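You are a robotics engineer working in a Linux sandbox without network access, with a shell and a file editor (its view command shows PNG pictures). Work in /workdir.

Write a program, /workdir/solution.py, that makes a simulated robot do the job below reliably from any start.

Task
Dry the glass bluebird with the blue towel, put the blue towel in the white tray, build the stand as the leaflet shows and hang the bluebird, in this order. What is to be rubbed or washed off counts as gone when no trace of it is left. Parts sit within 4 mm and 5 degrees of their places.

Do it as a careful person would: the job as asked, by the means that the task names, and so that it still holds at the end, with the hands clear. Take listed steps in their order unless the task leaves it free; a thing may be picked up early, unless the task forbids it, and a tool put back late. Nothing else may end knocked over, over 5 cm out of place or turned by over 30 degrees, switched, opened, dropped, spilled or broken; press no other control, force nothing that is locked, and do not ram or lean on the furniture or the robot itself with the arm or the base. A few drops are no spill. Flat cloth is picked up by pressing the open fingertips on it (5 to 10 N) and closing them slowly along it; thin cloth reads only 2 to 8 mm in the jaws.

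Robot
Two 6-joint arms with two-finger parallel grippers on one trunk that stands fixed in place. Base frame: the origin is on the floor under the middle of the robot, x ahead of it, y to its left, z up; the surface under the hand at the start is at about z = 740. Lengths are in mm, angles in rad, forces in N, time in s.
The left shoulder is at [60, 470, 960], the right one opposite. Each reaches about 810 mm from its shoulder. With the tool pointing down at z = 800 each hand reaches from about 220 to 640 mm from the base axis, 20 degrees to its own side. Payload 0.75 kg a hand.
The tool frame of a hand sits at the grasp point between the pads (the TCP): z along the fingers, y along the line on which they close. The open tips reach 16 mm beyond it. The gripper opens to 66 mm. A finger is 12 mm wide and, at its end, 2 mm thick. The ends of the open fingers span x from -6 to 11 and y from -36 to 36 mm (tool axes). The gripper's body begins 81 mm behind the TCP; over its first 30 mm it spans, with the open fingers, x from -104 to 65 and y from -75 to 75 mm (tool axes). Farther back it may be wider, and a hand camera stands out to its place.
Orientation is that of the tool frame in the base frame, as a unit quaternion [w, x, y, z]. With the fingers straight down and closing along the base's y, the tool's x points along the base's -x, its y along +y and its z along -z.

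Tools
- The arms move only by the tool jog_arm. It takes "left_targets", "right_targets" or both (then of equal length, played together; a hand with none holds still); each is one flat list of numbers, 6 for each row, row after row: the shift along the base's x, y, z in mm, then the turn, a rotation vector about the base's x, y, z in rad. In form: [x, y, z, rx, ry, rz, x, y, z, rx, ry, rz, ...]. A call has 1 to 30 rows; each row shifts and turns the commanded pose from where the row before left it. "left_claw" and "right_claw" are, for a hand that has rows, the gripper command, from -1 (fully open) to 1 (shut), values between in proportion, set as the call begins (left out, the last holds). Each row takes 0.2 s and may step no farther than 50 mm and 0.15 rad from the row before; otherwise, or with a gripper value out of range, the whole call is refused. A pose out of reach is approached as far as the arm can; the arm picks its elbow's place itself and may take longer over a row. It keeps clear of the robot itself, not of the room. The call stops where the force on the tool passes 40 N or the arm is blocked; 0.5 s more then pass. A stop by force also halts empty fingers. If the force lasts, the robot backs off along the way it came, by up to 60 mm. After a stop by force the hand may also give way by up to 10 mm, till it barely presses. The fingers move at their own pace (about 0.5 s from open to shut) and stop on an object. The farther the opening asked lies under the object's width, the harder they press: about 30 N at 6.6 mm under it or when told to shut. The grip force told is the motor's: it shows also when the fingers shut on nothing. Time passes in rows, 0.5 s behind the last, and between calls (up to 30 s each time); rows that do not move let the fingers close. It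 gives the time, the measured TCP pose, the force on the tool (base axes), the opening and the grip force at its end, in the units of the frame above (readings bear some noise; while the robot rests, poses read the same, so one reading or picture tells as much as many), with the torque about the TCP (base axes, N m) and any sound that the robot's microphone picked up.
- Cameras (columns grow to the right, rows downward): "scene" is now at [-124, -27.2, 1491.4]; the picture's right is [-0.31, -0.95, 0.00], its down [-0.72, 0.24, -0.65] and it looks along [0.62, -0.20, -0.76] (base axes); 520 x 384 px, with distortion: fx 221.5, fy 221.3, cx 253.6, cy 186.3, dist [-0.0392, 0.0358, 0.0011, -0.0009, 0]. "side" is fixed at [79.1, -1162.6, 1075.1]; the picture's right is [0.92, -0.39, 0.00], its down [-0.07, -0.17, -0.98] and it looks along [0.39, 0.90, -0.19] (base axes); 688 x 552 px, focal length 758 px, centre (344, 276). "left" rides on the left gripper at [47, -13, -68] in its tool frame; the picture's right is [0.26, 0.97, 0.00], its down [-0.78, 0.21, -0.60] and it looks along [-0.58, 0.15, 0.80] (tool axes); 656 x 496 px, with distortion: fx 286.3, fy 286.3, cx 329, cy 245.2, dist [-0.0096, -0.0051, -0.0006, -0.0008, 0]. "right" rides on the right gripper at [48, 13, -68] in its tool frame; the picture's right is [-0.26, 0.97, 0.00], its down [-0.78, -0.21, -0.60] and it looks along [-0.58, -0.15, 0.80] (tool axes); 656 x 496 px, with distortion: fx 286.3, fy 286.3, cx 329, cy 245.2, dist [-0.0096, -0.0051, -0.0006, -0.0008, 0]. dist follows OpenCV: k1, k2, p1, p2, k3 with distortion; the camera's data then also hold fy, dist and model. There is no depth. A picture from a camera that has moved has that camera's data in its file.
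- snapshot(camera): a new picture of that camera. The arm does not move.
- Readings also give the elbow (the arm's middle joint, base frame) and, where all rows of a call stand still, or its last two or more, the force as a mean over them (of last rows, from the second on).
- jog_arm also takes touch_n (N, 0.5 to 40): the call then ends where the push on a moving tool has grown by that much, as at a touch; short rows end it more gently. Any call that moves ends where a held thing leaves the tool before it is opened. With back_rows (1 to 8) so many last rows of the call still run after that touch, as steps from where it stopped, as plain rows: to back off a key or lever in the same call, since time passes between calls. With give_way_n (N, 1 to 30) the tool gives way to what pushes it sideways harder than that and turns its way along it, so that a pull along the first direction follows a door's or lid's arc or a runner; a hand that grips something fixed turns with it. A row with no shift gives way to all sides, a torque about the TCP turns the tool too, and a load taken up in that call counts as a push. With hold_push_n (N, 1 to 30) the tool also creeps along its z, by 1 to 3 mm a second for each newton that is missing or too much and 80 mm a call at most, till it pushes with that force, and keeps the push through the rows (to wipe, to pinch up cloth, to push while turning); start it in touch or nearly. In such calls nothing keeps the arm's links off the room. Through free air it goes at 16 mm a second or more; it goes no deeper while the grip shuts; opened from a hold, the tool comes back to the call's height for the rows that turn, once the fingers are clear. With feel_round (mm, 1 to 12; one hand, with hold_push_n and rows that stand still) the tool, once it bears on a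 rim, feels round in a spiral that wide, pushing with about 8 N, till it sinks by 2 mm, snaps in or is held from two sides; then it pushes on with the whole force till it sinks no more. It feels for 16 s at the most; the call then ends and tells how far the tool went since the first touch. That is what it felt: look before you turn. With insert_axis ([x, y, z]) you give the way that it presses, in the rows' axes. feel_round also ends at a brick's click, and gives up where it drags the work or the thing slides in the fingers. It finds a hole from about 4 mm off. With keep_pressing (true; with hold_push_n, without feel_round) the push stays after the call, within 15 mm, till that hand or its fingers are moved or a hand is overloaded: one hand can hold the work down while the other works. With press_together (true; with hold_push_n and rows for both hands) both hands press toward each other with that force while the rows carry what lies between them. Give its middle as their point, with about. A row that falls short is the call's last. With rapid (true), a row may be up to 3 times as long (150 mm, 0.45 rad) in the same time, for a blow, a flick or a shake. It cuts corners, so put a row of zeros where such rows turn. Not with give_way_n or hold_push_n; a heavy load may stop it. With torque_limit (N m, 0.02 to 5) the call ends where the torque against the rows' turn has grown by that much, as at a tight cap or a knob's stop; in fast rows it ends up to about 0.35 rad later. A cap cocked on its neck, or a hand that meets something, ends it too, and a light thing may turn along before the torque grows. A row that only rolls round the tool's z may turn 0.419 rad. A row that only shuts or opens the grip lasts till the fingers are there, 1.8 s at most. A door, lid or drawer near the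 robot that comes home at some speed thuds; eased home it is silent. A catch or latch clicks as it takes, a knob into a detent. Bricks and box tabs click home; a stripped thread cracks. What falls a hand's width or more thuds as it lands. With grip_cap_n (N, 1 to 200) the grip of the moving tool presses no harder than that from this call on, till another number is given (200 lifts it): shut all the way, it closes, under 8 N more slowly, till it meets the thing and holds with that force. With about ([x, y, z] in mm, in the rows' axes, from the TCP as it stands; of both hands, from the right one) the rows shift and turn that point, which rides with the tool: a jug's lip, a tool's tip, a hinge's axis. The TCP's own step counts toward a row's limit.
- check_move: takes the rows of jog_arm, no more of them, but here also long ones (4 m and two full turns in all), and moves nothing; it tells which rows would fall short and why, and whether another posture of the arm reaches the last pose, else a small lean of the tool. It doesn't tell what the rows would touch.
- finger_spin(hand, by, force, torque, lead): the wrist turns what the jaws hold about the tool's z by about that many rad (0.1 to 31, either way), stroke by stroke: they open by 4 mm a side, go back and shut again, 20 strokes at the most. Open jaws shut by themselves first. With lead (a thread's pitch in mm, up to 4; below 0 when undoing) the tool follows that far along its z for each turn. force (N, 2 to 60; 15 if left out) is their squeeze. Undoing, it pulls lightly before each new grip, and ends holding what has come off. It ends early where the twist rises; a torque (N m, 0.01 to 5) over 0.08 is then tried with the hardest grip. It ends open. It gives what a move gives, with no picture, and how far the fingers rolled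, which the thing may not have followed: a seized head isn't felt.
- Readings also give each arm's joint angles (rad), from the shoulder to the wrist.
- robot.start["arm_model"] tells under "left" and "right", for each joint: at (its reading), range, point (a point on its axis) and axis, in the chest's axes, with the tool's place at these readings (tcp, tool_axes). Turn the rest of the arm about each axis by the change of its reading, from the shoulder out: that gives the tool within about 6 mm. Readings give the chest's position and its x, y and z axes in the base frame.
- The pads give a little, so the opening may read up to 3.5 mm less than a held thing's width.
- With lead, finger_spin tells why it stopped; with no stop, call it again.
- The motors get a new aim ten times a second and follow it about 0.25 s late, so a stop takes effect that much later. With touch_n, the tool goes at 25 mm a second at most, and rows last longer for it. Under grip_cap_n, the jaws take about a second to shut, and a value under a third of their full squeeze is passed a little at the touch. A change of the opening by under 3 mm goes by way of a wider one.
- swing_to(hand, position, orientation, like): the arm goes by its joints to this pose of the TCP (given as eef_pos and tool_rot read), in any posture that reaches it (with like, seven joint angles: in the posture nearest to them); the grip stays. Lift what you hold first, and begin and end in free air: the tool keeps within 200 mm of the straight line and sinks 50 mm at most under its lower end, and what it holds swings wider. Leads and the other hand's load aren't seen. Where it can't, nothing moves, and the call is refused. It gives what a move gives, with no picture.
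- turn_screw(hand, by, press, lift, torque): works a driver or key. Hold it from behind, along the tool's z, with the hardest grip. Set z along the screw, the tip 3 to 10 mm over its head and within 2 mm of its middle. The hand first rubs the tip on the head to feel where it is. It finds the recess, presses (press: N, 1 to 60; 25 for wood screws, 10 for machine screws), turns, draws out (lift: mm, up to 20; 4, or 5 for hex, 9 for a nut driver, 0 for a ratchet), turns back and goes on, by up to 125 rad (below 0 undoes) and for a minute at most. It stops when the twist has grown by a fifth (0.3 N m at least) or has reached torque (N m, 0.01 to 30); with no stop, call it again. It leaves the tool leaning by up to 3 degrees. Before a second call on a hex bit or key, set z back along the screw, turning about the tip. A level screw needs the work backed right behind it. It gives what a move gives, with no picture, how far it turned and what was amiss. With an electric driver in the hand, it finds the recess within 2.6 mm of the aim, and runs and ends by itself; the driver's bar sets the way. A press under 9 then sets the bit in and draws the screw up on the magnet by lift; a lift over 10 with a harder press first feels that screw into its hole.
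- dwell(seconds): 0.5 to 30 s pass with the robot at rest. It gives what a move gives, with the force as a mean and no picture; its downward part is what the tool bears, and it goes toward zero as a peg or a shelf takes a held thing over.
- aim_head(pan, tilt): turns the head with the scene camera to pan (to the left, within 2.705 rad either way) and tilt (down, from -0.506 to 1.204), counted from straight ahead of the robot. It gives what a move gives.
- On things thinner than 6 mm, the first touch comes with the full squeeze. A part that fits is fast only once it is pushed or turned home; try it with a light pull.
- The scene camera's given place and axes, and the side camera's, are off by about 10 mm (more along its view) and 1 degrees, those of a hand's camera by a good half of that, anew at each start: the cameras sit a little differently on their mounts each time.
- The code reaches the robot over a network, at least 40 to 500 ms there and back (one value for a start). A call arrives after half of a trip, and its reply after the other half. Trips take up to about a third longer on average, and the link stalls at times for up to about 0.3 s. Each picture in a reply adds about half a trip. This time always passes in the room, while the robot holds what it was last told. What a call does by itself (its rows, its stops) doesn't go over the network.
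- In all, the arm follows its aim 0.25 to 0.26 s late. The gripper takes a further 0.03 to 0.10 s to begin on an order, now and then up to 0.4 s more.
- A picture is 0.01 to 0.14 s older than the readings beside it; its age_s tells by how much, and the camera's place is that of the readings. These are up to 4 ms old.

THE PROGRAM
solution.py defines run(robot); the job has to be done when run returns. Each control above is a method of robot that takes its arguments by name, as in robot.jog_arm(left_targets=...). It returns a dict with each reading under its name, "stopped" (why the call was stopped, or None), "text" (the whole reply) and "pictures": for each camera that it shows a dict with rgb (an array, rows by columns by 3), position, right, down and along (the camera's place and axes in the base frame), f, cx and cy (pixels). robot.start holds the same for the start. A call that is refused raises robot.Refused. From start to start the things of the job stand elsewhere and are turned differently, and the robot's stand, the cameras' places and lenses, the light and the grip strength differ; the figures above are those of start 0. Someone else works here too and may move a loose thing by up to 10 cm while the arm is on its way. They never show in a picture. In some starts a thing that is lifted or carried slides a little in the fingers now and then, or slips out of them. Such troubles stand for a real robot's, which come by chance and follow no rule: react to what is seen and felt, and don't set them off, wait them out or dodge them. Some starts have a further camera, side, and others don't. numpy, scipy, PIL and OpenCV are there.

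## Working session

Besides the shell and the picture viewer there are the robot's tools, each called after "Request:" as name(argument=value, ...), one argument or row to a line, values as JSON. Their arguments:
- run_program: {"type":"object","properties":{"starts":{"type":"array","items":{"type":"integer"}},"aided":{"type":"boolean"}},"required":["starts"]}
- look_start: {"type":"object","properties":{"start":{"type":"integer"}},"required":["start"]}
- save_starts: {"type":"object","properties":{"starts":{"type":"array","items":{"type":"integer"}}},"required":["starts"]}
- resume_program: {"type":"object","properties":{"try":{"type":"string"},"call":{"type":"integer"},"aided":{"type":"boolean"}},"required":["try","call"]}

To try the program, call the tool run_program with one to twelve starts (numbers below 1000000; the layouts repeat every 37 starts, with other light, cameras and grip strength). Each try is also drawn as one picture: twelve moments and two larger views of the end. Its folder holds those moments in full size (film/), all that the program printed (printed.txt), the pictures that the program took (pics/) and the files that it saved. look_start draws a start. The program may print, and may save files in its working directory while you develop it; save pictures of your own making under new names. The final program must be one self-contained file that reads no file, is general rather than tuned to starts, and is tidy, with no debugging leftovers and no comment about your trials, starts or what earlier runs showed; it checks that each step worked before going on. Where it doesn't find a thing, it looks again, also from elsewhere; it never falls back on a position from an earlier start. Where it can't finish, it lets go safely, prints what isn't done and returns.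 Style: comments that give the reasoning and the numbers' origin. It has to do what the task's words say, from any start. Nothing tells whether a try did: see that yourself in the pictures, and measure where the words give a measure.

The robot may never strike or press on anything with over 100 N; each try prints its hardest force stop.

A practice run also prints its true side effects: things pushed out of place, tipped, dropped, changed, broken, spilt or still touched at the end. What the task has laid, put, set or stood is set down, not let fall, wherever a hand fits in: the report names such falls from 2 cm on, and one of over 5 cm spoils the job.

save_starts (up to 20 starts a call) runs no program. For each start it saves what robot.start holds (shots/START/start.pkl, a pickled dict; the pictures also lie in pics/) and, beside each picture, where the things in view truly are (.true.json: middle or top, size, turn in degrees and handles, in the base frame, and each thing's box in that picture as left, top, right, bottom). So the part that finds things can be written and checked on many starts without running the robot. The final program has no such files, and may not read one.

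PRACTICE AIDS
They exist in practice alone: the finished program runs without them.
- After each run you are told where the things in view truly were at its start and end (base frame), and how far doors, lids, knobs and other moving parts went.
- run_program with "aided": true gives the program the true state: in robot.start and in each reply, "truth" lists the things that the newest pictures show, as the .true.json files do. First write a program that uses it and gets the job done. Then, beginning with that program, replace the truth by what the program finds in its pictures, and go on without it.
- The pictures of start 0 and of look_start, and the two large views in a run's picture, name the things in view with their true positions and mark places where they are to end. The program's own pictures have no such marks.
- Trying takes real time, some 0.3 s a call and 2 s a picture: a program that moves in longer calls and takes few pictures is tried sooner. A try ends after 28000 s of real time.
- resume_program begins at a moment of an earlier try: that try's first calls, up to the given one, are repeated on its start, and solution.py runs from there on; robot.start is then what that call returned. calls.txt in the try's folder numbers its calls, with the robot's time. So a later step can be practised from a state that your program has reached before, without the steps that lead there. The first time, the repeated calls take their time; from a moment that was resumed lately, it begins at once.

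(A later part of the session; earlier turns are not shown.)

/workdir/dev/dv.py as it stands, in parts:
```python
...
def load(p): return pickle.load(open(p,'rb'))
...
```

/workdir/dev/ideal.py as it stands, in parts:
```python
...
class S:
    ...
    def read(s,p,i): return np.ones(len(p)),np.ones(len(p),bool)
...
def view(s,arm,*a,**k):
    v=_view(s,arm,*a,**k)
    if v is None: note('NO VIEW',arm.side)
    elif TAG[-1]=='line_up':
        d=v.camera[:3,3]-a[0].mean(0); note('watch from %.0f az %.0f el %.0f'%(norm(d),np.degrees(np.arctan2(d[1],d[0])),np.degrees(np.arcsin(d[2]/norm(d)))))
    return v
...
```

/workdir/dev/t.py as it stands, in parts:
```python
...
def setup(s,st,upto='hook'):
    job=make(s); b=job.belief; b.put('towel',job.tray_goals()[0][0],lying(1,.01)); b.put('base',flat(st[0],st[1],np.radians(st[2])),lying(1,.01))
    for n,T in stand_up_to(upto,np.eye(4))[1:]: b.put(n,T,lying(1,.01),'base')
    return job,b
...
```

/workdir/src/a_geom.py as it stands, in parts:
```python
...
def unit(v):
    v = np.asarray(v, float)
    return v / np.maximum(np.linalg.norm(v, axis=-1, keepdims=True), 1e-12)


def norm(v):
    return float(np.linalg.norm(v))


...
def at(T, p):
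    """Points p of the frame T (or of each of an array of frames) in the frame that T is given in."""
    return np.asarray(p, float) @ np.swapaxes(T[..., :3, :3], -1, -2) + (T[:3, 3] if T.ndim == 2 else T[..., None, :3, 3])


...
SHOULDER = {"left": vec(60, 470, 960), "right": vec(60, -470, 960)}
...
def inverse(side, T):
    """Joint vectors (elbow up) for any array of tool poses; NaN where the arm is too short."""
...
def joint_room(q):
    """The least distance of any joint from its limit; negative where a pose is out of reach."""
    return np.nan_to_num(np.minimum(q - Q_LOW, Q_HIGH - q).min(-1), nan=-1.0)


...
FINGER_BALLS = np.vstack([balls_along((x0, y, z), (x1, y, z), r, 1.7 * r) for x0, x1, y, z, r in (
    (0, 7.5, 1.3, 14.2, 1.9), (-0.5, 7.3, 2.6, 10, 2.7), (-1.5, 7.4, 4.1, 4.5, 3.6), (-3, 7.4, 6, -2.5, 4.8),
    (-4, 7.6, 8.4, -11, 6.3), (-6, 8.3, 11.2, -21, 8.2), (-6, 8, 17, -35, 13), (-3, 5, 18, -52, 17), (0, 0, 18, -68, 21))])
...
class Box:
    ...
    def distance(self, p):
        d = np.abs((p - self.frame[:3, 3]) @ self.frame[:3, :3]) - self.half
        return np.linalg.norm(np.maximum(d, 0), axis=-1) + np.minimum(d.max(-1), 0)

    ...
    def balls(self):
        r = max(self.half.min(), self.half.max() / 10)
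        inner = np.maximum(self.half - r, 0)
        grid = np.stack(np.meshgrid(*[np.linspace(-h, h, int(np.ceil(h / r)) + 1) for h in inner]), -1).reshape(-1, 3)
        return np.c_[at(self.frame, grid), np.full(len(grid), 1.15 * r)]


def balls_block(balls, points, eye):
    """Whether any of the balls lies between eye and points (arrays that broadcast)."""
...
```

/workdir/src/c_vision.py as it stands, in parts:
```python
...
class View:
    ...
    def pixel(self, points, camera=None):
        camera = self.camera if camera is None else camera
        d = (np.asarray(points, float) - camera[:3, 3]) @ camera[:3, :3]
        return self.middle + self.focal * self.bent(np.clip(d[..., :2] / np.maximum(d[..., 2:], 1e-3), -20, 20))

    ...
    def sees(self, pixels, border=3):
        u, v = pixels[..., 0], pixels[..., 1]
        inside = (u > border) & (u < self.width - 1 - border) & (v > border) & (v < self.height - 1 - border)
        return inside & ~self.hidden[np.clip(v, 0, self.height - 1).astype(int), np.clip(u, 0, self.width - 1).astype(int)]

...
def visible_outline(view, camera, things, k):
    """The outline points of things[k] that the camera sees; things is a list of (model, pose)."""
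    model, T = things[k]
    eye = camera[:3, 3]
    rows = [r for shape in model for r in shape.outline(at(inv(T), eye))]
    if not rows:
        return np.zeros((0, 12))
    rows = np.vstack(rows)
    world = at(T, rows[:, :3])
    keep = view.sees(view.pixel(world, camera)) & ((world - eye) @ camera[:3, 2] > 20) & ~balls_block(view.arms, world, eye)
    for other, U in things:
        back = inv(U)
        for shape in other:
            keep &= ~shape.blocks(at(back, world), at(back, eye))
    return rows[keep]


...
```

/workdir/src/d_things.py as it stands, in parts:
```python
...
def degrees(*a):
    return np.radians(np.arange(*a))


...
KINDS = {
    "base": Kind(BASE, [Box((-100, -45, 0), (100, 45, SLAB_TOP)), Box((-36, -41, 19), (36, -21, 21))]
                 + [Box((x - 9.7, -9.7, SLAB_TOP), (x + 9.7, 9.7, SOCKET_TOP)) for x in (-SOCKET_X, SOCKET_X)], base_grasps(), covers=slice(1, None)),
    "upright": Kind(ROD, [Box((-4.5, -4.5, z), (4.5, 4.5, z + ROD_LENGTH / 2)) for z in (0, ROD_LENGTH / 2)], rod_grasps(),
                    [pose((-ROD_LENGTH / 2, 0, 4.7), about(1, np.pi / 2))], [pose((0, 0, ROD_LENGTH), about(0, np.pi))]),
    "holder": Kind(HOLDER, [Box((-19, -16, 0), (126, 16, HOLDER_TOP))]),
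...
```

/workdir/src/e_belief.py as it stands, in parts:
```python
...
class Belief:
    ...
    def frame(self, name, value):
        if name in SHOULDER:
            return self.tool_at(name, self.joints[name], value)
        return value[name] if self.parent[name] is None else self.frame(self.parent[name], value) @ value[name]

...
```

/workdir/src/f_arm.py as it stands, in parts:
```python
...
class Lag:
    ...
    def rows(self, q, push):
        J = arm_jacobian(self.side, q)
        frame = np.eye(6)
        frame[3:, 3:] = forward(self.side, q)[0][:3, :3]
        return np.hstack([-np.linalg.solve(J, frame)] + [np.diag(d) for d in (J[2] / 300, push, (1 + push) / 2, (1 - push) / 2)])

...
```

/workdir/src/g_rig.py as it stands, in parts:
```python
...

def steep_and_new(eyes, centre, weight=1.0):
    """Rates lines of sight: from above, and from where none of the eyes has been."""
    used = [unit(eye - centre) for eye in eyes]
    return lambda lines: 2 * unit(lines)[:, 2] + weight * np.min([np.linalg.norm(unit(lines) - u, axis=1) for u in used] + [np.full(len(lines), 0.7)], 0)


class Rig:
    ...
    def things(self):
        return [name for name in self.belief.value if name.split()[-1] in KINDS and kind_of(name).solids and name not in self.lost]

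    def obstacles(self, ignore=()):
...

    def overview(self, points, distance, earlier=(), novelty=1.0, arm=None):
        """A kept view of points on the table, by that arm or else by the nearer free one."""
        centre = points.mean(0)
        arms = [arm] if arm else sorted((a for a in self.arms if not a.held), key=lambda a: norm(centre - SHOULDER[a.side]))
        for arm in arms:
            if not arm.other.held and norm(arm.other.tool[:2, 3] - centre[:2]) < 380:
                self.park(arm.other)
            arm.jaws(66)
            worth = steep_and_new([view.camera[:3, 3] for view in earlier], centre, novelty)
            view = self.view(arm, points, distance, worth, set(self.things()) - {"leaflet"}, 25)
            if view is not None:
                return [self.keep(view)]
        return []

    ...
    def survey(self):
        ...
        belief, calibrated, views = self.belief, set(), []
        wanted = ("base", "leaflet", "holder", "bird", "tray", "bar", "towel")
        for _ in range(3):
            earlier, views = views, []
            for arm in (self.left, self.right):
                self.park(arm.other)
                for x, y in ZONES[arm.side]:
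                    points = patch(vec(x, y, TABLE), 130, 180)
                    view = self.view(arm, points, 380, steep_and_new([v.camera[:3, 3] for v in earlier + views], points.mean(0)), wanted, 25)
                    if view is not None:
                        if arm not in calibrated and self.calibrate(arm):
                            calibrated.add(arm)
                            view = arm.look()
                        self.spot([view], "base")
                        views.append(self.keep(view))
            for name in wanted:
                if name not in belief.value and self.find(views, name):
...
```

```bash
cd /workdir && ls runs | tail -8; cat dev/show.py dev/calls.py dev/last.sh; cat dev/dv.py | head -70
```

```text
015_start61
015_start63
015_start68
015_start70
016_start38
016_start41
016_start49
016_start54
exec(open('/workdir/dev/dv.py').read())
import sys
# usage: show.py RUN cols scale [tags or index ranges a:b]  (draws the fits)
L=load('/workdir/runs/%s/log.pkl'%sys.argv[1]); want=sys.argv[4:]
def pick(k,l):
    for w in want:
        if w==l['name'] or w==str(k): return True
        if ':' in w:
            a,b=w.split(':'); 
            if k in range(len(L))[int(a) if a else None:int(b) if b else None]: return True
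    return not want
ims=[]
for k,l in enumerate(L):
    if not pick(k,l): continue
    v,b=relog(l); im=np.clip(v.rgb[...,::-1]*135,0,255).astype(np.uint8).copy(); txt='%d %s %s'%(k,l['name'],l['side'][0])
    for j,f in enumerate(l.get('fits',[])):
        if not os.environ.get('RAW'): draw(v,f['camera'],[(kind_of(n).edges,T) for n,T in zip(f['names'],f['poses'])],im=im,col=(0,255,0) if f['share']>.62 else (0,0,255))
        cv2.putText(im,'%s %.2f/%d/%.0f'%(f['names'][0],f['share'],f['count'],f['surprise']),(5,485-22*j),0,.7,(0,255,255),2)
    ims.append(cv2.putText(im,txt,(5,20),0,.7,(0,0,255),2))
mont(ims,int(sys.argv[2]),sc=float(sys.argv[3]))
import pickle,sys,numpy as np
np.set_printoptions(precision=1,suppress=True,linewidth=170)
C=pickle.load(open('/workdir/runs/%s/calls.pkl'%sys.argv[1],'rb')); t0,t1=map(float,sys.argv[2:4])
for k,c in enumerate(C):
    r=c['reply']
    if t0<=r['clock']<=t1:
        h='left' if 'left_targets' in c['args'] else 'right'
        extra=[l for l in r['text'].split('\n') if not l.startswith(('left_','right_','clock','chest','head'))]
        print(k,r['clock'],c['tag'],h[0],len(c['args'].get(h+'_targets',[]))//6,c['args'].get(h+'_claw',''),'tool',c['tool'][h][:3,3],'F',r[h+'_wrist_force'],'gap',r[h+'_finger_gap'],r[h+'_grasp_force'],r['stopped'] or '',*extra)
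#!/bin/sh
cd /workdir; n=$(ls runs | tail -1 | cut -c1-3); for d in runs/${n}_*; do echo "== $d"; cat $d/printed.txt; done
import sys,os,pickle,glob
_src=''.join(open(f).read() for f in sorted(glob.glob('/workdir/src/*.py')))
exec(compile(_src,'SRC','exec'))
np.set_printoptions(precision=2,suppress=True,linewidth=170)
def draw(view,camera,things,sc=1,crop=None,im=None,col=(0,0,255)):
    if im is None:
        im=np.clip(view.rgb[...,::-1]*130,0,255).astype(np.uint8)
        im=cv2.resize(im,None,fx=sc,fy=sc,interpolation=cv2.INTER_CUBIC)
    for k,(m,T) in enumerate(things):
        rows=visible_outline(view,camera,things,k)
        for u in view.pixel(at(T,rows[:,:3]),camera):
            cv2.circle(im,(int(((u[0]+.5)*sc-.5)*16),int(((u[1]+.5)*sc-.5)*16)),12,col,-1,cv2.LINE_AA,4)
    if crop is not None: im=im[int(crop[1]*sc):int(crop[3]*sc),int(crop[0]*sc):int(crop[2]*sc)]
    return im
def mont(ims,cols,name='/workdir/dev/m.png',sc=1):
    H=max(i.shape[0] for i in ims); W=max(i.shape[1] for i in ims)
    out=np.zeros(((len(ims)+cols-1)//cols*H,cols*W,3),np.uint8)
    for k,i in enumerate(ims): out[k//cols*H:k//cols*H+i.shape[0],k%cols*W:k%cols*W+i.shape[1]]=i if i.ndim==3 else i[...,None]
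    if sc!=1: out=cv2.resize(out,None,fx=sc,fy=sc,interpolation=cv2.INTER_AREA)
    cv2.imwrite(name,out)
def load(p): return pickle.load(open(p,'rb'))
def read_pose(last,h):
    w,x,y,z=last[h+'_tool_rot']; return pose(last[h+'_eef_pos'],Rotation.from_quat([x,y,z,w]).as_matrix())
def read_q(last,h):
    s=-1 if h=='left' else 1
    return np.delete(last[h+'_joint angles'],2)*vec(s,1,1,s,1,s)
from scipy.spatial import cKDTree
def dimfit(scene,x,spread,reaches,extra=None):
    "like Fit, but the model's own shape may depend on x"
    first=np.array(x,float); x=first.copy(); spread=np.asarray(spread,float)
    for reach in reaches:
        found=[]; S0=scene(x)
        for v,(view,camera,things) in enumerate(S0):
            for k,(m,T) in enumerate(things):
                rows=visible_outline(view,camera,things,k)
                if len(rows): found.append((v,k,rows[:,:3],at(inv(T),camera[:3,3]))+find_edges(view,camera,T,rows,reach))
        def misses(y,shape):
            s=scene(y); out=[]
            for v,k,pts,eye,e,n,_ in found:
                if shape:
                    allp=np.vstack([r for sh in s[v][2][k][0] for r in sh.outline(eye)])[:,:3]
                    pts=allp[cKDTree(allp).query(pts)[1]]
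                out.append(((s[v][0].pixel(at(s[v][2][k][1],pts),s[v][1])-e)*n).sum(1))
            return np.concatenate(out)
        trust=np.clip(np.concatenate([f[6] for f in found])/0.04-0.25,0,1)
        steps=np.diag(np.minimum(spread,1.0)*1e-3); r=misses(x,False)
        J=np.array([(misses(x+d,i<dimfit.n)-r)/d.max() for i,d in enumerate(steps)]).T
        J[np.abs(J)>5000]=0
        J[:,:dimfit.n][np.abs(J[:,:dimfit.n])>30]=0
        prior=lambda y: np.r_[(y-first)/spread,extra(y) if extra else []]
        p=prior(x); P=np.array([(prior(x+d)-p)/d.max() for d in steps]).T
        move=np.zeros(len(x))
        for scale in (1,.5,.3,.25,.25):
            w=trust/(1+((r+J@move)/(scale*reach))**2)**2/(0.5+.25*reach)**2
            I=J.T@(J*w[:,None])+P.T@P; move=-np.linalg.solve(I,J.T@(w*r)+P.T@p)
        x=x+move
    r=r+J@move; good=(trust>.3)&(abs(r)<1)
    print('dimfit share',good.mean(),'rms',np.sqrt((r[good]**2).mean()),'n',len(r))
    return x,np.sqrt(np.diag(np.linalg.inv(I)))
def relog(l,final=None):
    "View and Belief of a log entry; with final, the later (better) arm errors are used"
    v=View.__new__(View); v.__dict__.update(l['view']); v.rgb=l['rgb'].astype(np.float32)/110
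    b=Belief(); b.value=dict(l['value']); b.parent=dict(l['parent']); b.joints=dict(l['joints']); b.slot=dict(l['slot']); b.P=l['P'].astype(float)
    if final is not None:
        for k in ('left','right','left camera','right camera'): b.value[k]=final['value'][k]
        for k in ('left slack','right slack'): b.value[k]=np.zeros(6)
    if l['side'] in SHOULDER:
        v.camera=b[v.name]; v.hidden=finger_mask(v,b.value[v.name],l['opening'])
    else: v.hidden=np.zeros(v.rgb.shape[:2],bool)
    return v,b
```

```bash
cd /workdir && cut -c1-150 runs/016*_41*/trace.txt | grep -v "line miss" | tail -120
```

```text
cut: 'runs/016*_41*/trace.txt': No such file or directory
```

```bash
cd /workdir && cut -c1-150 runs/016_start41/trace.txt | tail -130; sed -n 70,110p dev/dv.py
```

```text
  241  22     best_goal L <.,.> -> <(324,10,740;89),6.79> 0s
  241  22     set_down L (324,10,740;89)
  255  22       line miss [ 0.2  2.1 -1.4] F [-7. 11.  4.] gap 1.9
  255  22       let_go L (324,10,740;89) .
  259  22         line miss [ 1.   1.6 -2.3] F [ 2. -2. -7.] gap 63.6
  259  22   locate bird
  263  23     fit bird 0.97/248/0 d0.1/0.0
  266  24   fit bird 0.98/248/1 d0.0/0.0
  266  24   glints 1 1 3 0 0 1 0 1 1 1 0 0 1 1
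  271  25   fit bird 0.78/248/2 d0.5/0.0
  271  25   glints 0 1 1 0 0 1 1 2 1 2 1 13 1 4
  271  25 wet_panes -> 1 24s
  271  25 wipe 8.00
  271  25   locate towel
  275  26     spot_towel . -> True 0s
  275  26   choose towel <1.51,L,0> at [ 3.5 -0.  20. ] way [ 0.  0. -1.] close [0. 1. 0.] slant 0.00
  275  26   take L towel 0
  275  26     pinch L (4,-0,20;180)
  284  27       line miss [ 4.7 -2.9  9.2] F [-0.  3. 15.] gap 64.2
  293  27       line miss [ 0.4  0.7 -2. ] F [  6. -10.  -7.] gap 2.3
  296  27       line miss [ 0.6  0.7 -0.4] F [ 1. -1. -6.] gap 2.3
  296  27   best_goal L <.,.> -> <(487,214,793;0),0.55> 0s
  302  27   line miss [ 4.  -0.3  7. ] F [-1.  1. 15.] gap 2.3
  315  27   line miss [ 0.9 -8.1  7. ] F [-9.  3. 11.] gap 2.3
  328  27   line miss [6.  1.2 7.4] F [11. -6.  2.] gap 2.3
  329  27   line miss [0.7 0.9 0. ] F [ 1. -1. -7.] gap 2.3
  332  27   line miss [ 1.2  0.6 -0.1] F [ 2. -1. -6.] gap 2.3
  332  27   put_by L <.,.>
  332  27     stations towel <.,.> -> <.,.> 8s
  332  27     best_goal L <.,.> -> <(307,21,740;9),6.72> 0s
  332  27     set_down L (307,21,740;9)
  347  27       line miss [-0.1  1.3 -1. ] F [-7. 11.  4.] gap 2.3
  347  27       let_go L (307,21,740;9) .
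  351  27         line miss [-0.1  1.8 -2.7] F [ 1. -2. -7.] gap 64.0
  351  27   locate bird
  355  28     fit bird 0.97/248/0 d0.1/0.0
  359  29   fit bird 0.98/248/2 d0.1/0.0
  359  29   glints 3 1 2 0 0 0 0 1 0 5 0 0 0 0
  370  30   fit bird 0.90/248/2 d0.0/0.0
  370  30   glints 6 0 0 0 0 0 1 2 3 2 3 13 0 2
  370  30 wet_panes -> 2 21s
  370  30 stow_towel
  370  30   locate tray
  379  31     fit tray 1.00/86/0 d0.2/0.0
  379  31   locate towel
  397  32     spot_towel . -> True 0s
  397  32   choose towel <1.74,R,0> at [ 3.5 -0.  20. ] way [ 0.  0. -1.] close [0. 1. 0.] slant 0.00
  397  32   take R towel 0
  397  32     pinch R (4,-0,20;180)
  411  33       line miss [ 1.4  4.4 10.7] F [ -6. -13.  14.] gap 66.0
  421  33       line miss [-1.  -1.8 -7.6] F [ 4.  8. -7.] gap 2.4
  424  33       line miss [-0.3 -0.8 -6.3] F [ 0.  2. -8.] gap 2.4
  424  33   best_goal R <.,.> -> <(336,-233,748;-2),0.61> 0s
  424  33   set_down R (336,-233,748;-2)
  431  33     line miss [-0.7  0.1 -0.5] F [2. 2. 4.] gap 2.4
  431  33     let_go R (336,-233,748;-2) .
  435  33       line miss [-0.5 -0.6 -1.8] F [-0. -1. -7.] gap 64.1
  435  33   locate towel
  440  34     spot_towel . -> True 0s
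  440  34 place_base
  440  34   locate base
  450  35     fit base 0.99/206/1 d0.0/0.0
  450  35   plan_base . 10.48 -> . 9s
  450  35   plan_base . 3.48 . -> . 0s
  450  35 mount first upright
  450  35   locate first upright
  468  36     fit first upright 0.76/84/17 d1.0/1.7
  468  36   choose first upright <1.40,R,182> at [  3.   -1.7 116. ] way [-0.8  0.4 -0.5] close [-0.5 -0.9  0. ] slant 0.00
  468  36   take R first upright 182
  476  37     fit first upright 0.93/87/2 d0.2/0.2
  478  38     fit first upright 0.87/84/1 d0.0/0.0
  480  39     fit first upright 0.80/61/0 d0.0/0.0
  483  39     line miss [-0.1 -0.6 -3.5] F [10.  2. -9.] gap 8.8
  484  39     line miss [-0.7  0.  -4.3] F [  2.   0. -10.] gap 8.8
  484  39     check_hold R
  484  40       fit first upright 0.90/48/0 d0.8/0.8
  484  40   best_goal R <.,.> -> <(475,96,744;-119),0.73> 0s
  484  40   insert R . 30.00 . 140
  490  40     check_hold R
  490  41       fit first upright 0.92/51/0 d1.5/0.1
  491  41     line miss [-0.3 -0.2 -0.2] F [0. 1. 3.] gap 8.8
  491  41     line_up R . 140
  496  42       fit base 0.92/205/3 d0.5/0.0
  496  42       fit first upright 0.92/77/3 d2.9/1.1
  505  43       fit base 0.73/121/2 d0.2/0.0
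  505  43       fit first upright 0.92/51/2 d1.0/0.1
  510  44       fit base 0.91/204/1 d0.1/0.0
  510  44       fit first upright 0.96/120/2 d0.5/0.0
  512  44     line miss [ 1.1 -0.2  2. ] F [4. 8. 1.] gap 8.8
  512  45     fit base 0.89/204/0 d0.0/0.0
  512  45     fit first upright 0.94/120/0 d0.1/0.0
  513  45     line miss [ 0.7 -0.5  0. ] F [0. 2. 3.] gap 8.8
  513  46     fit base 0.89/198/0 d0.0/0.0
  513  46     fit first upright 0.94/120/0 d0.0/0.0
  515  46     line miss [ 0.1 -0.2  1.3] F [-1.  2.  2.] gap 8.8
  518  46     line miss [1.  0.5 5.3] F [ -7. -12.   8.] gap 8.8
  518  46   let_go R (-76,0,4;0) . base
  520  46     line miss [-0.   0.1 -6.3] F [ 7. 14. -8.] gap 23.5
  520  46   confirm first upright
  525  47     fit base 0.96/124/3 d0.4/0.0
  525  47     fit first upright 0.79/92/0 d0.0/0.2
  525  47     fit first upright 0.78/92/0 d0.0/0.0
  525  47 mount second upright
  525  47   locate second upright
  539  48     NOFIT second upright 0.30/82/1 d0.2/0.5
  543  49     NOFIT second upright 0.51/174/2 d0.3/0.2
  579  57     TROUBLE the second upright was not found
  579  57 recover
  579  57 mount second upright
  579  57   locate second upright
  591  59     NOFIT second upright 0.26/207/0 d6.1/0.9
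  596  60     NOFIT second upright 0.24/216/0 d6.0/0.7
  634  66     TROUBLE the second upright was not found
  634  66 recover
  634  66 mount second upright
  634  66   locate second upright
  638  67     NOFIT second upright 0.54/93/0 d2.2/0.1
  689  75     NOFIT second upright 0.51/130/0 d6.7/0.5
  689  75     TROUBLE the second upright was not found
  689  75 recover
  689  75 mount second upright
  689  75   locate second upright
  734  84     TROUBLE the second upright was not found
  734  84 recover
  734  84 mount second upright
  734  84   locate second upright
  738  85     NOFIT second upright 0.54/126/0 d0.5/1.4
  782  93     TROUBLE the second upright was not found
  782  93 recover
  782  93 withdraw
    return v,b
def ortho(v,T,xr,yr,res,z=0):
    "picture of the plane z of frame T; x to the right, y up"
    X,Y=np.meshgrid(np.arange(xr[0],xr[1],res),np.arange(yr[1],yr[0],-res))
    px=v.pixel(at(T,np.stack([X,Y,z+0*X],-1))).astype(np.float32)
    im=cv2.remap(v.rgb,px[...,0],px[...,1],cv2.INTER_CUBIC); im[~v.sees(px)]=0
    return np.clip(im[...,::-1]*135,0,255).astype(np.uint8)
def ogrid(im,xr,yr,res,step=10):
    im=np.ascontiguousarray(im)
    for x in np.arange(np.ceil(xr[0]/step)*step,xr[1],step):
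        for y in np.arange(np.ceil(yr[0]/step)*step,yr[1],step):
            u,w=int(round((x-xr[0])/res)),int(round((yr[1]-y)/res)); cv2.circle(im,(u,w),2 if x%50==0 and y%50==0 else 1,(0,0,255),-1)
            if x%50==0 and y%50==0: cv2.putText(im,'%d,%d'%(x,y),(u+3,w-3),0,.35,(0,0,255),1)
    return im
def measure(model,d0,dsp,sets,reaches=(10,8,6),show=None,cam=(.7,.003)):
    "sets: list of (list of (pose,spread)), views); model(d) -> list of models, one for each pose"
    nd=len(d0); nv=sum(len(s[1]) for s in sets); nt=sum(len(s[0]) for s in sets)
    def scene(x):
        ms=model(x[:nd]); out=[]; k=nd+6*nt; j=nd
        for Ts,vs in sets:
            th=[]
            for m,(T,_) in zip(ms,Ts): th.append((m,nudged(T,x[j:j+6]))); j+=6
            for v in vs: out.append((v,nudged(v.camera,x[k:k+6]),th)); k+=6
        return out
    x=np.r_[d0,np.zeros(6*nt+6*nv)]
    sp=np.r_[np.array(dsp,float),np.concatenate([s for Ts,_ in sets for _,s in Ts]),np.tile(loose(*cam),nv)]
    dimfit.n=nd
    x,s=dimfit(scene,x,sp,list(reaches)+[5,4,3,2,2])
    print('DIMS',x[:nd]); S=scene(x); k=0
    for Ts,vs in sets:
        for m,T in S[k][2]: print(T[:3,3],np.degrees(turn_of(T[:3,:3])))
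        k+=len(vs)
    return S
_relog=relog
def pic(l): return l['rgb'] if 'rgb' in l else cv2.imdecode(l['jpg'],1)
def relog(l,final=None):
    l=dict(l); l['rgb']=pic(l); v,b=_relog(l,final)
    if not hasattr(v,'arms'): v.arms=np.zeros((0,4))
    return v,b
```

```bash
cd /workdir && cat dev/t.py; python3 - <<'E'
import re
p='src/c_vision.py'; s=open(p).read()
s=s.replace('''    rows = np.vstack(rows)
    world = at(T, rows[:, :3])
    keep = view.sees(view.pixel(world, camera)) & ((world - eye) @ camera[:3, 2] > 20) & ~balls_block(view.arms, world, eye)
''','''    rows = np.vstack(rows)
    world = at(T, rows[:, :3])
    pixels = view.pixel(world, camera)
    # Points that crowd along a foreshortened edge all tell the same; one in 2.5 px is kept.
    keep = np.diff(np.cumsum(np.linalg.norm(np.diff(pixels, axis=0, prepend=1e4), axis=1)) // 2.5, prepend=-1) > 0
    keep &= view.sees(pixels) & ((world - eye) @ camera[:3, 2] > 20) & ~balls_block(view.arms, world, eye)
''')
open(p,'w').write(s)
E
python3 dev/show.py 016_start41 3 0.7 35 47 48 66 84 46
```

```text
exec(open('/workdir/dev/sim.py').read())
def setup(s,st,upto='hook'):
    job=make(s); b=job.belief; b.put('towel',job.tray_goals()[0][0],lying(1,.01)); b.put('base',flat(st[0],st[1],np.radians(st[2])),lying(1,.01))
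    for n,T in stand_up_to(upto,np.eye(4))[1:]: b.put(n,T,lying(1,.01),'base')
    return job,b
for s,st,name in ((2,(375,-84,168),'hook'),(7,(435,-39,-131),'hook'),(23,(417,175,-44),'bar')):
    job,b=setup(s,st,name); print(s,' '.join(n+sh(b[n]) for n in job.things()),job.low,job.high,b[name])
    G=kind_of(name).grasps
    picks={a:job.pick_costs(a,name) for a in job.arms}
    for a,(c,k) in picks.items():
        print(a.side,np.isfinite(c).sum(),[(int(i),round(c[i],1)) for i in np.argsort(c)[:5]])
        T=b[name]@G.poses; q=inverse(a.side,T); ok=joint_room(q)>.03; print(' reach',ok.sum(),' at grasp',np.isfinite(a.strain(T,30,(name,))).sum(),' back',np.isfinite(a.strain(T@BACK,30,(name,))).sum(),' up',np.isfinite(a.strain(shifted(T,RISE*EZ),30,(name,))).sum())
        pc=job.put_costs(a,name,goals_of(name,b['base']),np.ones(len(G.holds),bool)); print(' puts',np.isfinite(pc).sum(),np.flatnonzero(np.isfinite(pc)))
    P,v=job.stations(name,goals_of(name,b['base'])); print('stations',len(P),np.sort(v)[:5])
```

View /workdir/dev/m.png

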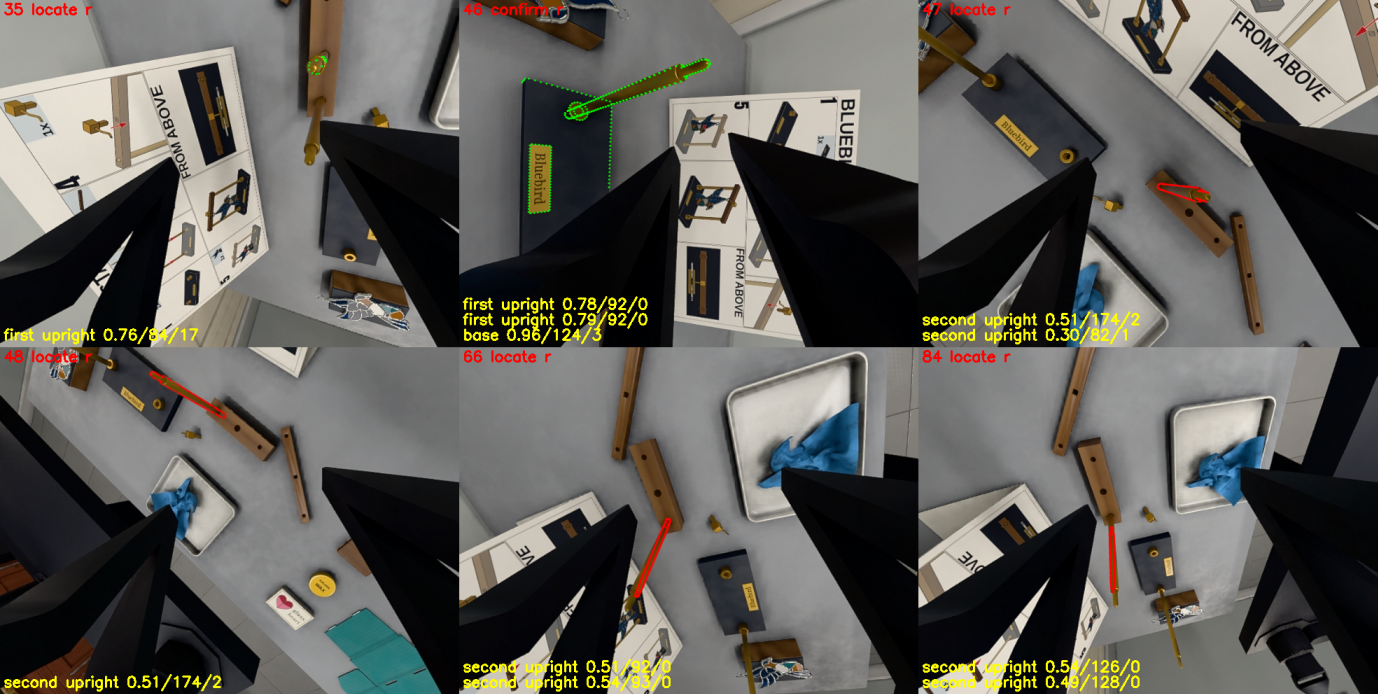

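```bash
cd /workdir && python3 - <<'E'
p='src/g_rig.py'; s=open(p).read()
s=s.replace('''def steep_and_new(eyes, centre, weight=1.0):
    """Rates lines of sight: from above, and from where none of the eyes has been."""
    used = [unit(eye - centre) for eye in eyes]
    return lambda lines: 2 * unit(lines)[:, 2] + weight * np.min([np.linalg.norm(unit(lines) - u, axis=1) for u in used] + [np.full(len(lines), 0.7)], 0)
''','''def fresh_lines(views, centre, novelty=1.0, rise=1.0):
    """Rates lines of sight: they should have that rise (1: from straight above) and differ from the views'."""
    used = [unit(view.camera[:3, 3] - centre) for view in views]

    def worth(lines):
        apart = np.min([np.linalg.norm(unit(lines) - u, axis=1) for u in used] + [np.full(len(lines), 0.7)], 0)
        return novelty * apart - (2 if rise == 1 else 4) * np.abs(unit(lines)[:, 2] - rise)
    return worth
''')
s=s.replace('''    def overview(self, points, distance, earlier=(), novelty=1.0, arm=None):
        """A kept view of points on the table, by that arm or else by the nearer free one."""
        centre = points.mean(0)
        arms = [arm] if arm else sorted((a for a in self.arms if not a.held), key=lambda a: norm(centre - SHOULDER[a.side]))
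        for arm in arms:
''','''    def overview(self, points, distance, earlier=(), novelty=1.0, rise=1.0):
        """A kept view of the points by the nearer free arm, in a list that is empty if there is none."""
        centre = points.mean(0)
        for arm in sorted((a for a in self.arms if not a.held), key=lambda a: norm(centre - SHOULDER[a.side])):
''')
s=s.replace('''            worth = steep_and_new([view.camera[:3, 3] for view in earlier], centre, novelty)
            view = self.view(arm, points, distance, worth, set(self.things()) - {"leaflet"}, 25)
''','''            view = self.view(arm, points, distance, fresh_lines(earlier, centre, novelty, rise), set(self.things()) - {"leaflet"}, 25)
''')
s=s.replace('''steep_and_new([v.camera[:3, 3] for v in earlier + views], points.mean(0))''','''fresh_lines(earlier + views, points.mean(0))''')
open(p,'w').write(s)
E
grep -n "steep_and_new" src/*.py; cat dev/ideal/18.txt | cut -c1-140 | sed -n 20,80p
```

```text
src/i_job.py:376:            novel = steep_and_new([view.camera[:3, 3] for view in views], points.mean(0), 2.0)
  130   0   best_goal R <.,.> -> <(378,-208,748;-173),0.58> 0s
  130   0   set_down R (378,-208,748;-173)
  141   0     let_go R (378,-208,748;-173) .
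  145   0   locate towel
  151   0 place_base
  151   0   locate base
  156   0   plan_base . inf -> <23.31,.,.> 7s
  156   0   plan_base . 15.31 . -> . 4s
  156   0   drag 1 .
  156   0     take R base 276
  177   0     recover
  177   0       let_go R (412,30,740;-156) .
  180   0   locate base
  190   0   plan_base . 17.29 -> . 4s
  190   0   plan_base . 10.29 . -> . 5s
  190   0 mount first upright
  190   0   locate first upright
  200   0   choose first upright <1.41,R,182> at [  3.   -1.7 116. ] way [-0.8  0.4 -0.5] close [-0.5 -0.9  0. ] slant 0.00
  200   0   take R first upright 182
  219   0     check_hold R
  219   0   best_goal R <.,.> -> <(481,61,744;-126),0.66> 0s
  219   0   insert R . 30.00 . 140
  223   0     check_hold R
  224   0     line_up R . 140
  228   0       watch from 163 az 92 el 38
  231   0       watch from 159 az 80 el 23
  240   0   let_go R (-76,0,4;0) . base
  243   0   confirm first upright
  247   0 mount second upright
  247   0   locate second upright
  256   0   choose second upright <1.14,R,182> at [  3.   -1.7 116. ] way [-0.8  0.4 -0.5] close [-0.5 -0.9  0. ] slant 0.00
  256   0   take R second upright 182
  275   0     check_hold R
  275   0   best_goal R <.,.> -> <(343,-1,744;-51),0.47> 0s
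  275   0   insert R . 30.00 . 140
  278   0     check_hold R
  280   0     line_up R . 140
  285   0       watch from 151 az 101 el 27
  288   0       watch from 166 az 101 el 31
  296   0   let_go R (76,0,4;0) . base
  300   0   confirm second upright
  304   0 mount bar
  304   0   set_aside hook (412,30,740;-156)
  304   0     stations hook <.,.> -> <.,.> 3s
  304   0     locate hook
  314   0     stations hook <.,.> -> <.,.> 2s
  314   0     TROUBLE no hand can get a fitting hold of the hook
  314   0 recover
  314   0 mount bar
  314   0   set_aside hook (412,30,740;-156)
  314   0     stations hook <.,.> -> <.,.> 2s
  314   0     locate hook
  318   0     stations hook <.,.> -> <.,.> 2s
  318   0     choose hook <18.09,R,3016> at [-18.   -0.   11.6] way [ 1.   0.  -0.1] close [0. 1. 0.] slant 0.00
  318   0     take R hook 3016
  334   0       check_hold R
  334   0     best_goal R <.,.> -> <(554,13,757;1),inf> 0s
  334   0     put_by R <.,.>
  334   0       stations hook <.,.> -> <.,.> 2s
  334   0       best_goal R <.,.> -> <(535,-14,754;-131),inf> 0s
  334   0       TROUBLE there is no free place for the hook
```

```bash
cd /workdir && python3 dev/t.py 2>&1 | cut -c1-400
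```

```text
2 towel(377,-290;174) bird(441,170;-90) block(441,170;-90) tray(377,-290;-96) base(375,-84;168) bar(375,-84;168) hook(773,-336;163) holder(545,-230;-90) leaflet(629,-50;-90) first upright(449,-100;168) second upright(301,-68;168) [ 258.   -495.95] [781.63 223.  ] [[  -0.96    0.29    0.    773.26]
 [   0.29    0.96    0.   -335.79]
 [   0.      0.     -1.    756.  ]
 [   0.      0.      0.      1.  ]]
left 0 [(0, np.float64(inf)), (1, np.float64(inf)), (2, np.float64(inf)), (3, np.float64(inf)), (4, np.float64(inf))]
 reach 0  at grasp 0  back 0  up 0
 puts 15 [36 37 38 39 40 41 42 43 44 45 76 78 80 82 83]
right 0 [(0, np.float64(inf)), (1, np.float64(inf)), (2, np.float64(inf)), (3, np.float64(inf)), (4, np.float64(inf))]
 reach 36  at grasp 0  back 113  up 27
 puts 32 [16 17 18 19 20 21 22 23 24 25 26 27 28 29 30 31 33 76 78 80 82 83 84 85 86 87 88 89 90 91 92 93]
stations 37 [5.6  5.65 5.79 5.83 5.98]
7 towel(387,-297;-167) bird(491,170;-90) block(491,170;-90) tray(387,-297;-77) base(435,-39;-131) bar(435,-39;-131) holder(595,-230;-90) leaflet(666,-50;-90) hook(638,-357;0) first upright(485,18;-131) second upright(385,-96;-131) [ 284.53 -409.21] [644.7 223. ] [[   1.     0.     0.   638. ]
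 [   0.     0.     1.  -357. ]
 [   0.    -1.     0.   746.9]
 [   0.     0.     0.     1. ]]
left 0 [(0, np.float64(inf)), (1, np.float64(inf)), (2, np.float64(inf)), (3, np.float64(inf)), (4, np.float64(inf))]
 reach 0  at grasp 0  back 0  up 0
 puts 11 [34 36 37 38 39 40 41 42 43 44 45]
right 4 [(120, np.float64(4.1)), (121, np.float64(5.9)), (48, np.float64(6.7)), (123, np.float64(8.1)), (4, np.float64(inf))]
 reach 638  at grasp 15  back 105  up 289
 puts 4 [83 85 87 89]
stations 43 [6.38 6.75 6.8  7.18 7.39]
23 towel(385,-97;177) bird(491,320;-90) block(491,320;-90) tray(385,-97;-93) base(417,175;-44) bar(610,-271;167) hook(436,35;-88) holder(595,-80;-90) leaflet(682,100;-90) first upright(363,227;-44) second upright(471,123;-44) [ 297.09 -299.04] [699.49 373.  ] [[  -0.97   -0.22    0.    610.  ]
 [   0.22   -0.97    0.   -271.  ]
 [   0.      0.      1.    748.  ]
 [   0.      0.      0.      1.  ]]
left 0 [(0, np.float64(inf)), (1, np.float64(inf)), (2, np.float64(inf)), (3, np.float64(inf)), (4, np.float64(inf))]
 reach 0  at grasp 0  back 0  up 0
 puts 168 [ 13  15  20  22  28  30  37  39  44  45  46  47  48  50  52  53  54  55  56  58  60  61  62  63  64  66  68  69  70  71  72  73  74  75  76  77  78  79  80  82  84  85
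  86  87  88  90  92  93  94  95  96  97  98  99 100 101 102 103 104 105 106 107 108 109 110 111 112 114 116 117 118 119 120 121 122 123 124 125 126 127 128 129 130 131
 132 133 134 135 136 137 138 139 140 141 142 143 145 147 148 149 150 151 152 153 154 155 156 157 158 159 160 161 162 163 164 165 166 167 169 171 172 173 174 175 177 179
 180 181 182 183 184 185 186 187 188 189 190 191 193 195 196 197 198 199 201 203 204 205 206 207 209 211 212 213 214 215 220 221 222 223 228 230 237 239 245 247 252 254]
right 27 [(107, np.float64(1.2)), (83, np.float64(1.2)), (82, np.float64(1.3)), (106, np.float64(1.3)), (58, np.float64(1.4))]
 reach 1123  at grasp 249  back 587  up 804
 puts 100 [ 28  30  37  39  44  45  46  47  52  53  54  55  60  61  62  63  68  69  70  71  76  77  78  79  84  85  86  87  92  93  94  95 100 101 102 103 108 109 110 111 116 117
 118 119 124 125 126 127 132 133 134 135 140 141 142 143 148 149 150 151 156 157 158 159 164 165 166 167 172 173 174 175 180 181 182 183 188 189 190 191 196 197 198 199
 204 205 206 207 212 213 214 215 220 221 222 223 228 230 237 239]
stations 2 [6.9  8.86]
```

```bash
cd /workdir && cat > dev/t2.py <<'E'
exec(open('/workdir/dev/t.py').read().split('for s,st,name')[0])
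job,b=setup(2,(375,-84,168)); a=job.right; G=KINDS['hook'].grasps
T=b['hook']@G.poses; q=inverse('right',T); ok=np.flatnonzero(joint_room(q)>.03)
boxes=job.obstacles(('hook',))
for k in ok:
    B=a.balls(q[k],28,load=False); n=2*len(FINGER_BALLS)
    d=np.array([(bx.distance(B[:,:3])-B[:,3]) for bx in boxes]); i,j=np.unravel_index(d.argmin(),d.shape)
    print(k,G.hold[k],'tilt %.0f'%np.degrees(np.arccos(-T[k,2,2])),'xz %.1f'%T[k,2,0],'room %.2f'%joint_room(q[k]),'min %.1f box %d ball %d/%d'%(d.min(),i,j,n),B[j],boxes[i].frame[:3,3])
E
python3 dev/t2.py; grep -h "hook" shots/2/pics/*.true.json | head -0; python3 - <<'E'
import json,glob
for s in (2,39,7,44):
  for f in glob.glob(f'/workdir/shots/{s}/pics/*.true.json'):
    for t in json.load(open(f))['things']:
        if 'hook' in t['name'] or 'leaflet' in t['name']: print(s,{k:v for k,v in t.items() if k!='box'})
E
cat runs/015_start39/printed.txt runs/015_start44/printed.txt | head -60
```

```text
1979 68 tilt 49 xz -0.7 room 0.05 min -10.2 box 23 ball 53/48 [ 679.03 -278.33  823.8    28.  ] [727.93 -50.   859.68]
1980 68 tilt 49 xz -0.7 room 0.06 min -10.2 box 23 ball 53/48 [ 677.13 -278.34  825.43   28.  ] [727.93 -50.   859.68]
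1981 68 tilt 49 xz -0.7 room 0.05 min -8.5 box 23 ball 53/48 [ 692.14 -280.    839.04   28.  ] [727.93 -50.   859.68]
1982 68 tilt 49 xz -0.7 room 0.06 min -8.5 box 23 ball 53/48 [ 690.25 -280.01  840.67   28.  ] [727.93 -50.   859.68]
1983 68 tilt 49 xz -0.6 room 0.05 min -0.1 box 23 ball 53/48 [ 704.12 -288.44  852.92   28.  ] [727.93 -50.   859.68]
1984 68 tilt 49 xz -0.6 room 0.06 min -0.0 box 23 ball 53/48 [ 702.22 -288.45  854.55   28.  ] [727.93 -50.   859.68]
2018 69 tilt 49 xz 0.7 room 0.05 min -9.1 box 23 ball 48/48 [ 674.52 -279.4   818.55   28.  ] [727.93 -50.   859.68]
2019 69 tilt 49 xz 0.7 room 0.07 min -9.1 box 23 ball 48/48 [ 672.62 -279.4   820.18   28.  ] [727.93 -50.   859.68]
2020 69 tilt 49 xz 0.7 room 0.05 min -9.9 box 23 ball 48/48 [ 687.67 -278.63  833.84   28.  ] [727.93 -50.   859.68]
2021 69 tilt 49 xz 0.7 room 0.06 min -9.9 box 23 ball 48/48 [ 685.77 -278.64  835.47   28.  ] [727.93 -50.   859.68]
2022 69 tilt 49 xz 0.6 room 0.05 min -3.7 box 23 ball 48/48 [ 700.21 -284.81  848.39   28.  ] [727.93 -50.   859.68]
2023 69 tilt 49 xz 0.6 room 0.06 min -3.7 box 23 ball 48/48 [ 698.31 -284.82  850.02   28.  ] [727.93 -50.   859.68]
2037 70 tilt 61 xz -0.9 room 0.05 min -14.0 box 23 ball 53/48 [ 666.55 -274.52  799.95   28.  ] [727.93 -50.   859.68]
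2038 70 tilt 61 xz -0.9 room 0.06 min -14.1 box 23 ball 53/48 [ 664.37 -274.44  801.17   28.  ] [727.93 -50.   859.68]
2039 70 tilt 61 xz -0.9 room 0.05 min -13.3 box 23 ball 53/48 [ 676.36 -275.18  817.57   28.  ] [727.93 -50.   859.68]
2040 70 tilt 61 xz -0.9 room 0.06 min -13.4 box 23 ball 53/48 [ 674.18 -275.1   818.79   28.  ] [727.93 -50.   859.68]
2041 70 tilt 61 xz -0.8 room 0.05 min -5.8 box 23 ball 53/48 [ 685.28 -282.69  834.04   28.  ] [727.93 -50.   859.68]
2042 70 tilt 61 xz -0.8 room 0.06 min -5.9 box 23 ball 53/48 [ 683.1  -282.61  835.26   28.  ] [727.93 -50.   859.68]
2076 71 tilt 61 xz 0.9 room 0.05 min -31.8 box 0 ball 56/48 [ 620.78 -348.49  741.24   33.  ] [ 675. -300.  670.]
2077 71 tilt 61 xz 0.9 room 0.06 min -30.5 box 0 ball 56/48 [ 618.6  -348.42  742.46   33.  ] [ 675. -300.  670.]
2078 71 tilt 61 xz 0.9 room 0.05 min -32.9 box 0 ball 56/48 [ 621.19 -319.52  740.09   33.  ] [ 675. -300.  670.]
2079 71 tilt 61 xz 0.9 room 0.06 min -31.7 box 0 ball 56/48 [ 619.01 -319.44  741.31   33.  ] [ 675. -300.  670.]
2080 71 tilt 61 xz 0.8 room 0.05 min -25.3 box 0 ball 56/48 [ 626.41 -292.02  747.66   33.  ] [ 675. -300.  670.]
2081 71 tilt 61 xz 0.8 room 0.06 min -24.1 box 0 ball 56/48 [ 624.23 -291.94  748.88   33.  ] [ 675. -300.  670.]
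3951 136 tilt 61 xz -0.9 room 0.07 min -13.8 box 23 ball 53/48 [ 671.35 -274.69  814.47   28.  ] [727.93 -50.   859.68]
3952 136 tilt 61 xz -0.9 room 0.08 min -13.9 box 23 ball 53/48 [ 669.17 -274.61  815.69   28.  ] [727.93 -50.   859.68]
3953 136 tilt 61 xz -0.9 room 0.07 min -13.2 box 23 ball 53/48 [ 681.16 -275.35  832.09   28.  ] [727.93 -50.   859.68]
3954 136 tilt 61 xz -0.9 room 0.08 min -13.2 box 23 ball 53/48 [ 678.98 -275.27  833.31   28.  ] [727.93 -50.   859.68]
3955 136 tilt 61 xz -0.8 room 0.07 min -5.6 box 23 ball 53/48 [ 690.08 -282.86  848.56   28.  ] [727.93 -50.   859.68]
3956 136 tilt 61 xz -0.8 room 0.08 min -5.7 box 23 ball 53/48 [ 687.9  -282.78  849.78   28.  ] [727.93 -50.   859.68]
3990 137 tilt 61 xz 0.9 room 0.07 min -17.2 box 0 ball 56/48 [ 625.58 -348.67  755.76   33.  ] [ 675. -300.  670.]
3991 137 tilt 61 xz 0.9 room 0.08 min -16.0 box 0 ball 56/48 [ 623.4  -348.59  756.98   33.  ] [ 675. -300.  670.]
3992 137 tilt 61 xz 0.9 room 0.07 min -18.4 box 0 ball 56/48 [ 625.99 -319.69  754.61   33.  ] [ 675. -300.  670.]
3993 137 tilt 61 xz 0.9 room 0.08 min -17.2 box 0 ball 56/48 [ 623.81 -319.62  755.83   33.  ] [ 675. -300.  670.]
3994 137 tilt 61 xz 0.8 room 0.07 min -10.8 box 0 ball 56/48 [ 631.21 -292.19  762.18   33.  ] [ 675. -300.  670.]
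3995 137 tilt 61 xz 0.8 room 0.08 min -9.6 box 0 ball 56/48 [ 629.03 -292.11  763.4    33.  ] [ 675. -300.  670.]
39 {'name': 'brass hook', 'centre': [768.0, -353.0, 757.0], 'size': [14.0, 50.0, 34.0], 'yaw': 163.0, 'tilt': 180, 'foot_top_z': [740.0, 774.0]}
39 {'name': 'brass hook', 'centre': [768.0, -353.0, 757.0], 'size': [14.0, 50.0, 34.0], 'yaw': 163.0, 'tilt': 180, 'foot_top_z': [740.0, 774.0]}
39 {'name': 'brass hook', 'centre': [768.0, -353.0, 757.0], 'size': [14.0, 50.0, 34.0], 'yaw': 163.0, 'tilt': 180, 'foot_top_z': [740.0, 774.0]}
39 {'name': 'brass hook', 'centre': [768.0, -353.0, 757.0], 'size': [14.0, 50.0, 34.0], 'yaw': 163.0, 'tilt': 180, 'foot_top_z': [740.0, 774.0]}
[{"name": "glass bluebird", "centre": [441.0, 170.0, 787.0], "size": [110.0, 164.0, 5.0], "yaw": -90.0, "tilt": 0, "foot_top_z": [785.0, 790.0]}]
f0.91 f0.89 r [1, 1, 1, 0, 1] r [1, 1, 1, 1, 1] r [1, 1, 1, 1, 0] r [1, 1, 1, 1, 1] f0.95 f0.97 l [1, 1, 1, 1, 1] l [1, 0, 0, 0, 1] l [1, 1, 1, 1, 1] True True [115.3 110.8 106.8] [132.9 123.9 118.6] 94.1
[{"name": "glass bluebird", "centre": [491.0, 170.0, 787.0], "size": [110.0, 164.0, 5.0], "yaw": -90.0, "tilt": 0, "foot_top_z": [785.0, 790.0]}]
f0.96 f0.90 r [1, 1, 1, 1, 1] r [1, 1, 1, 1, 0] r [1, 1, 1, 1, 0] r [1, 1, 1, 1, 1] f0.92 f0.88 l [1, 1, 1, 1, 1] l [1, 1, 0, 1, 1] l [1, 1, 1, 1, 1] True True [152.  157.8 168.4] [146.9 145.4 148.8] 89.4
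```

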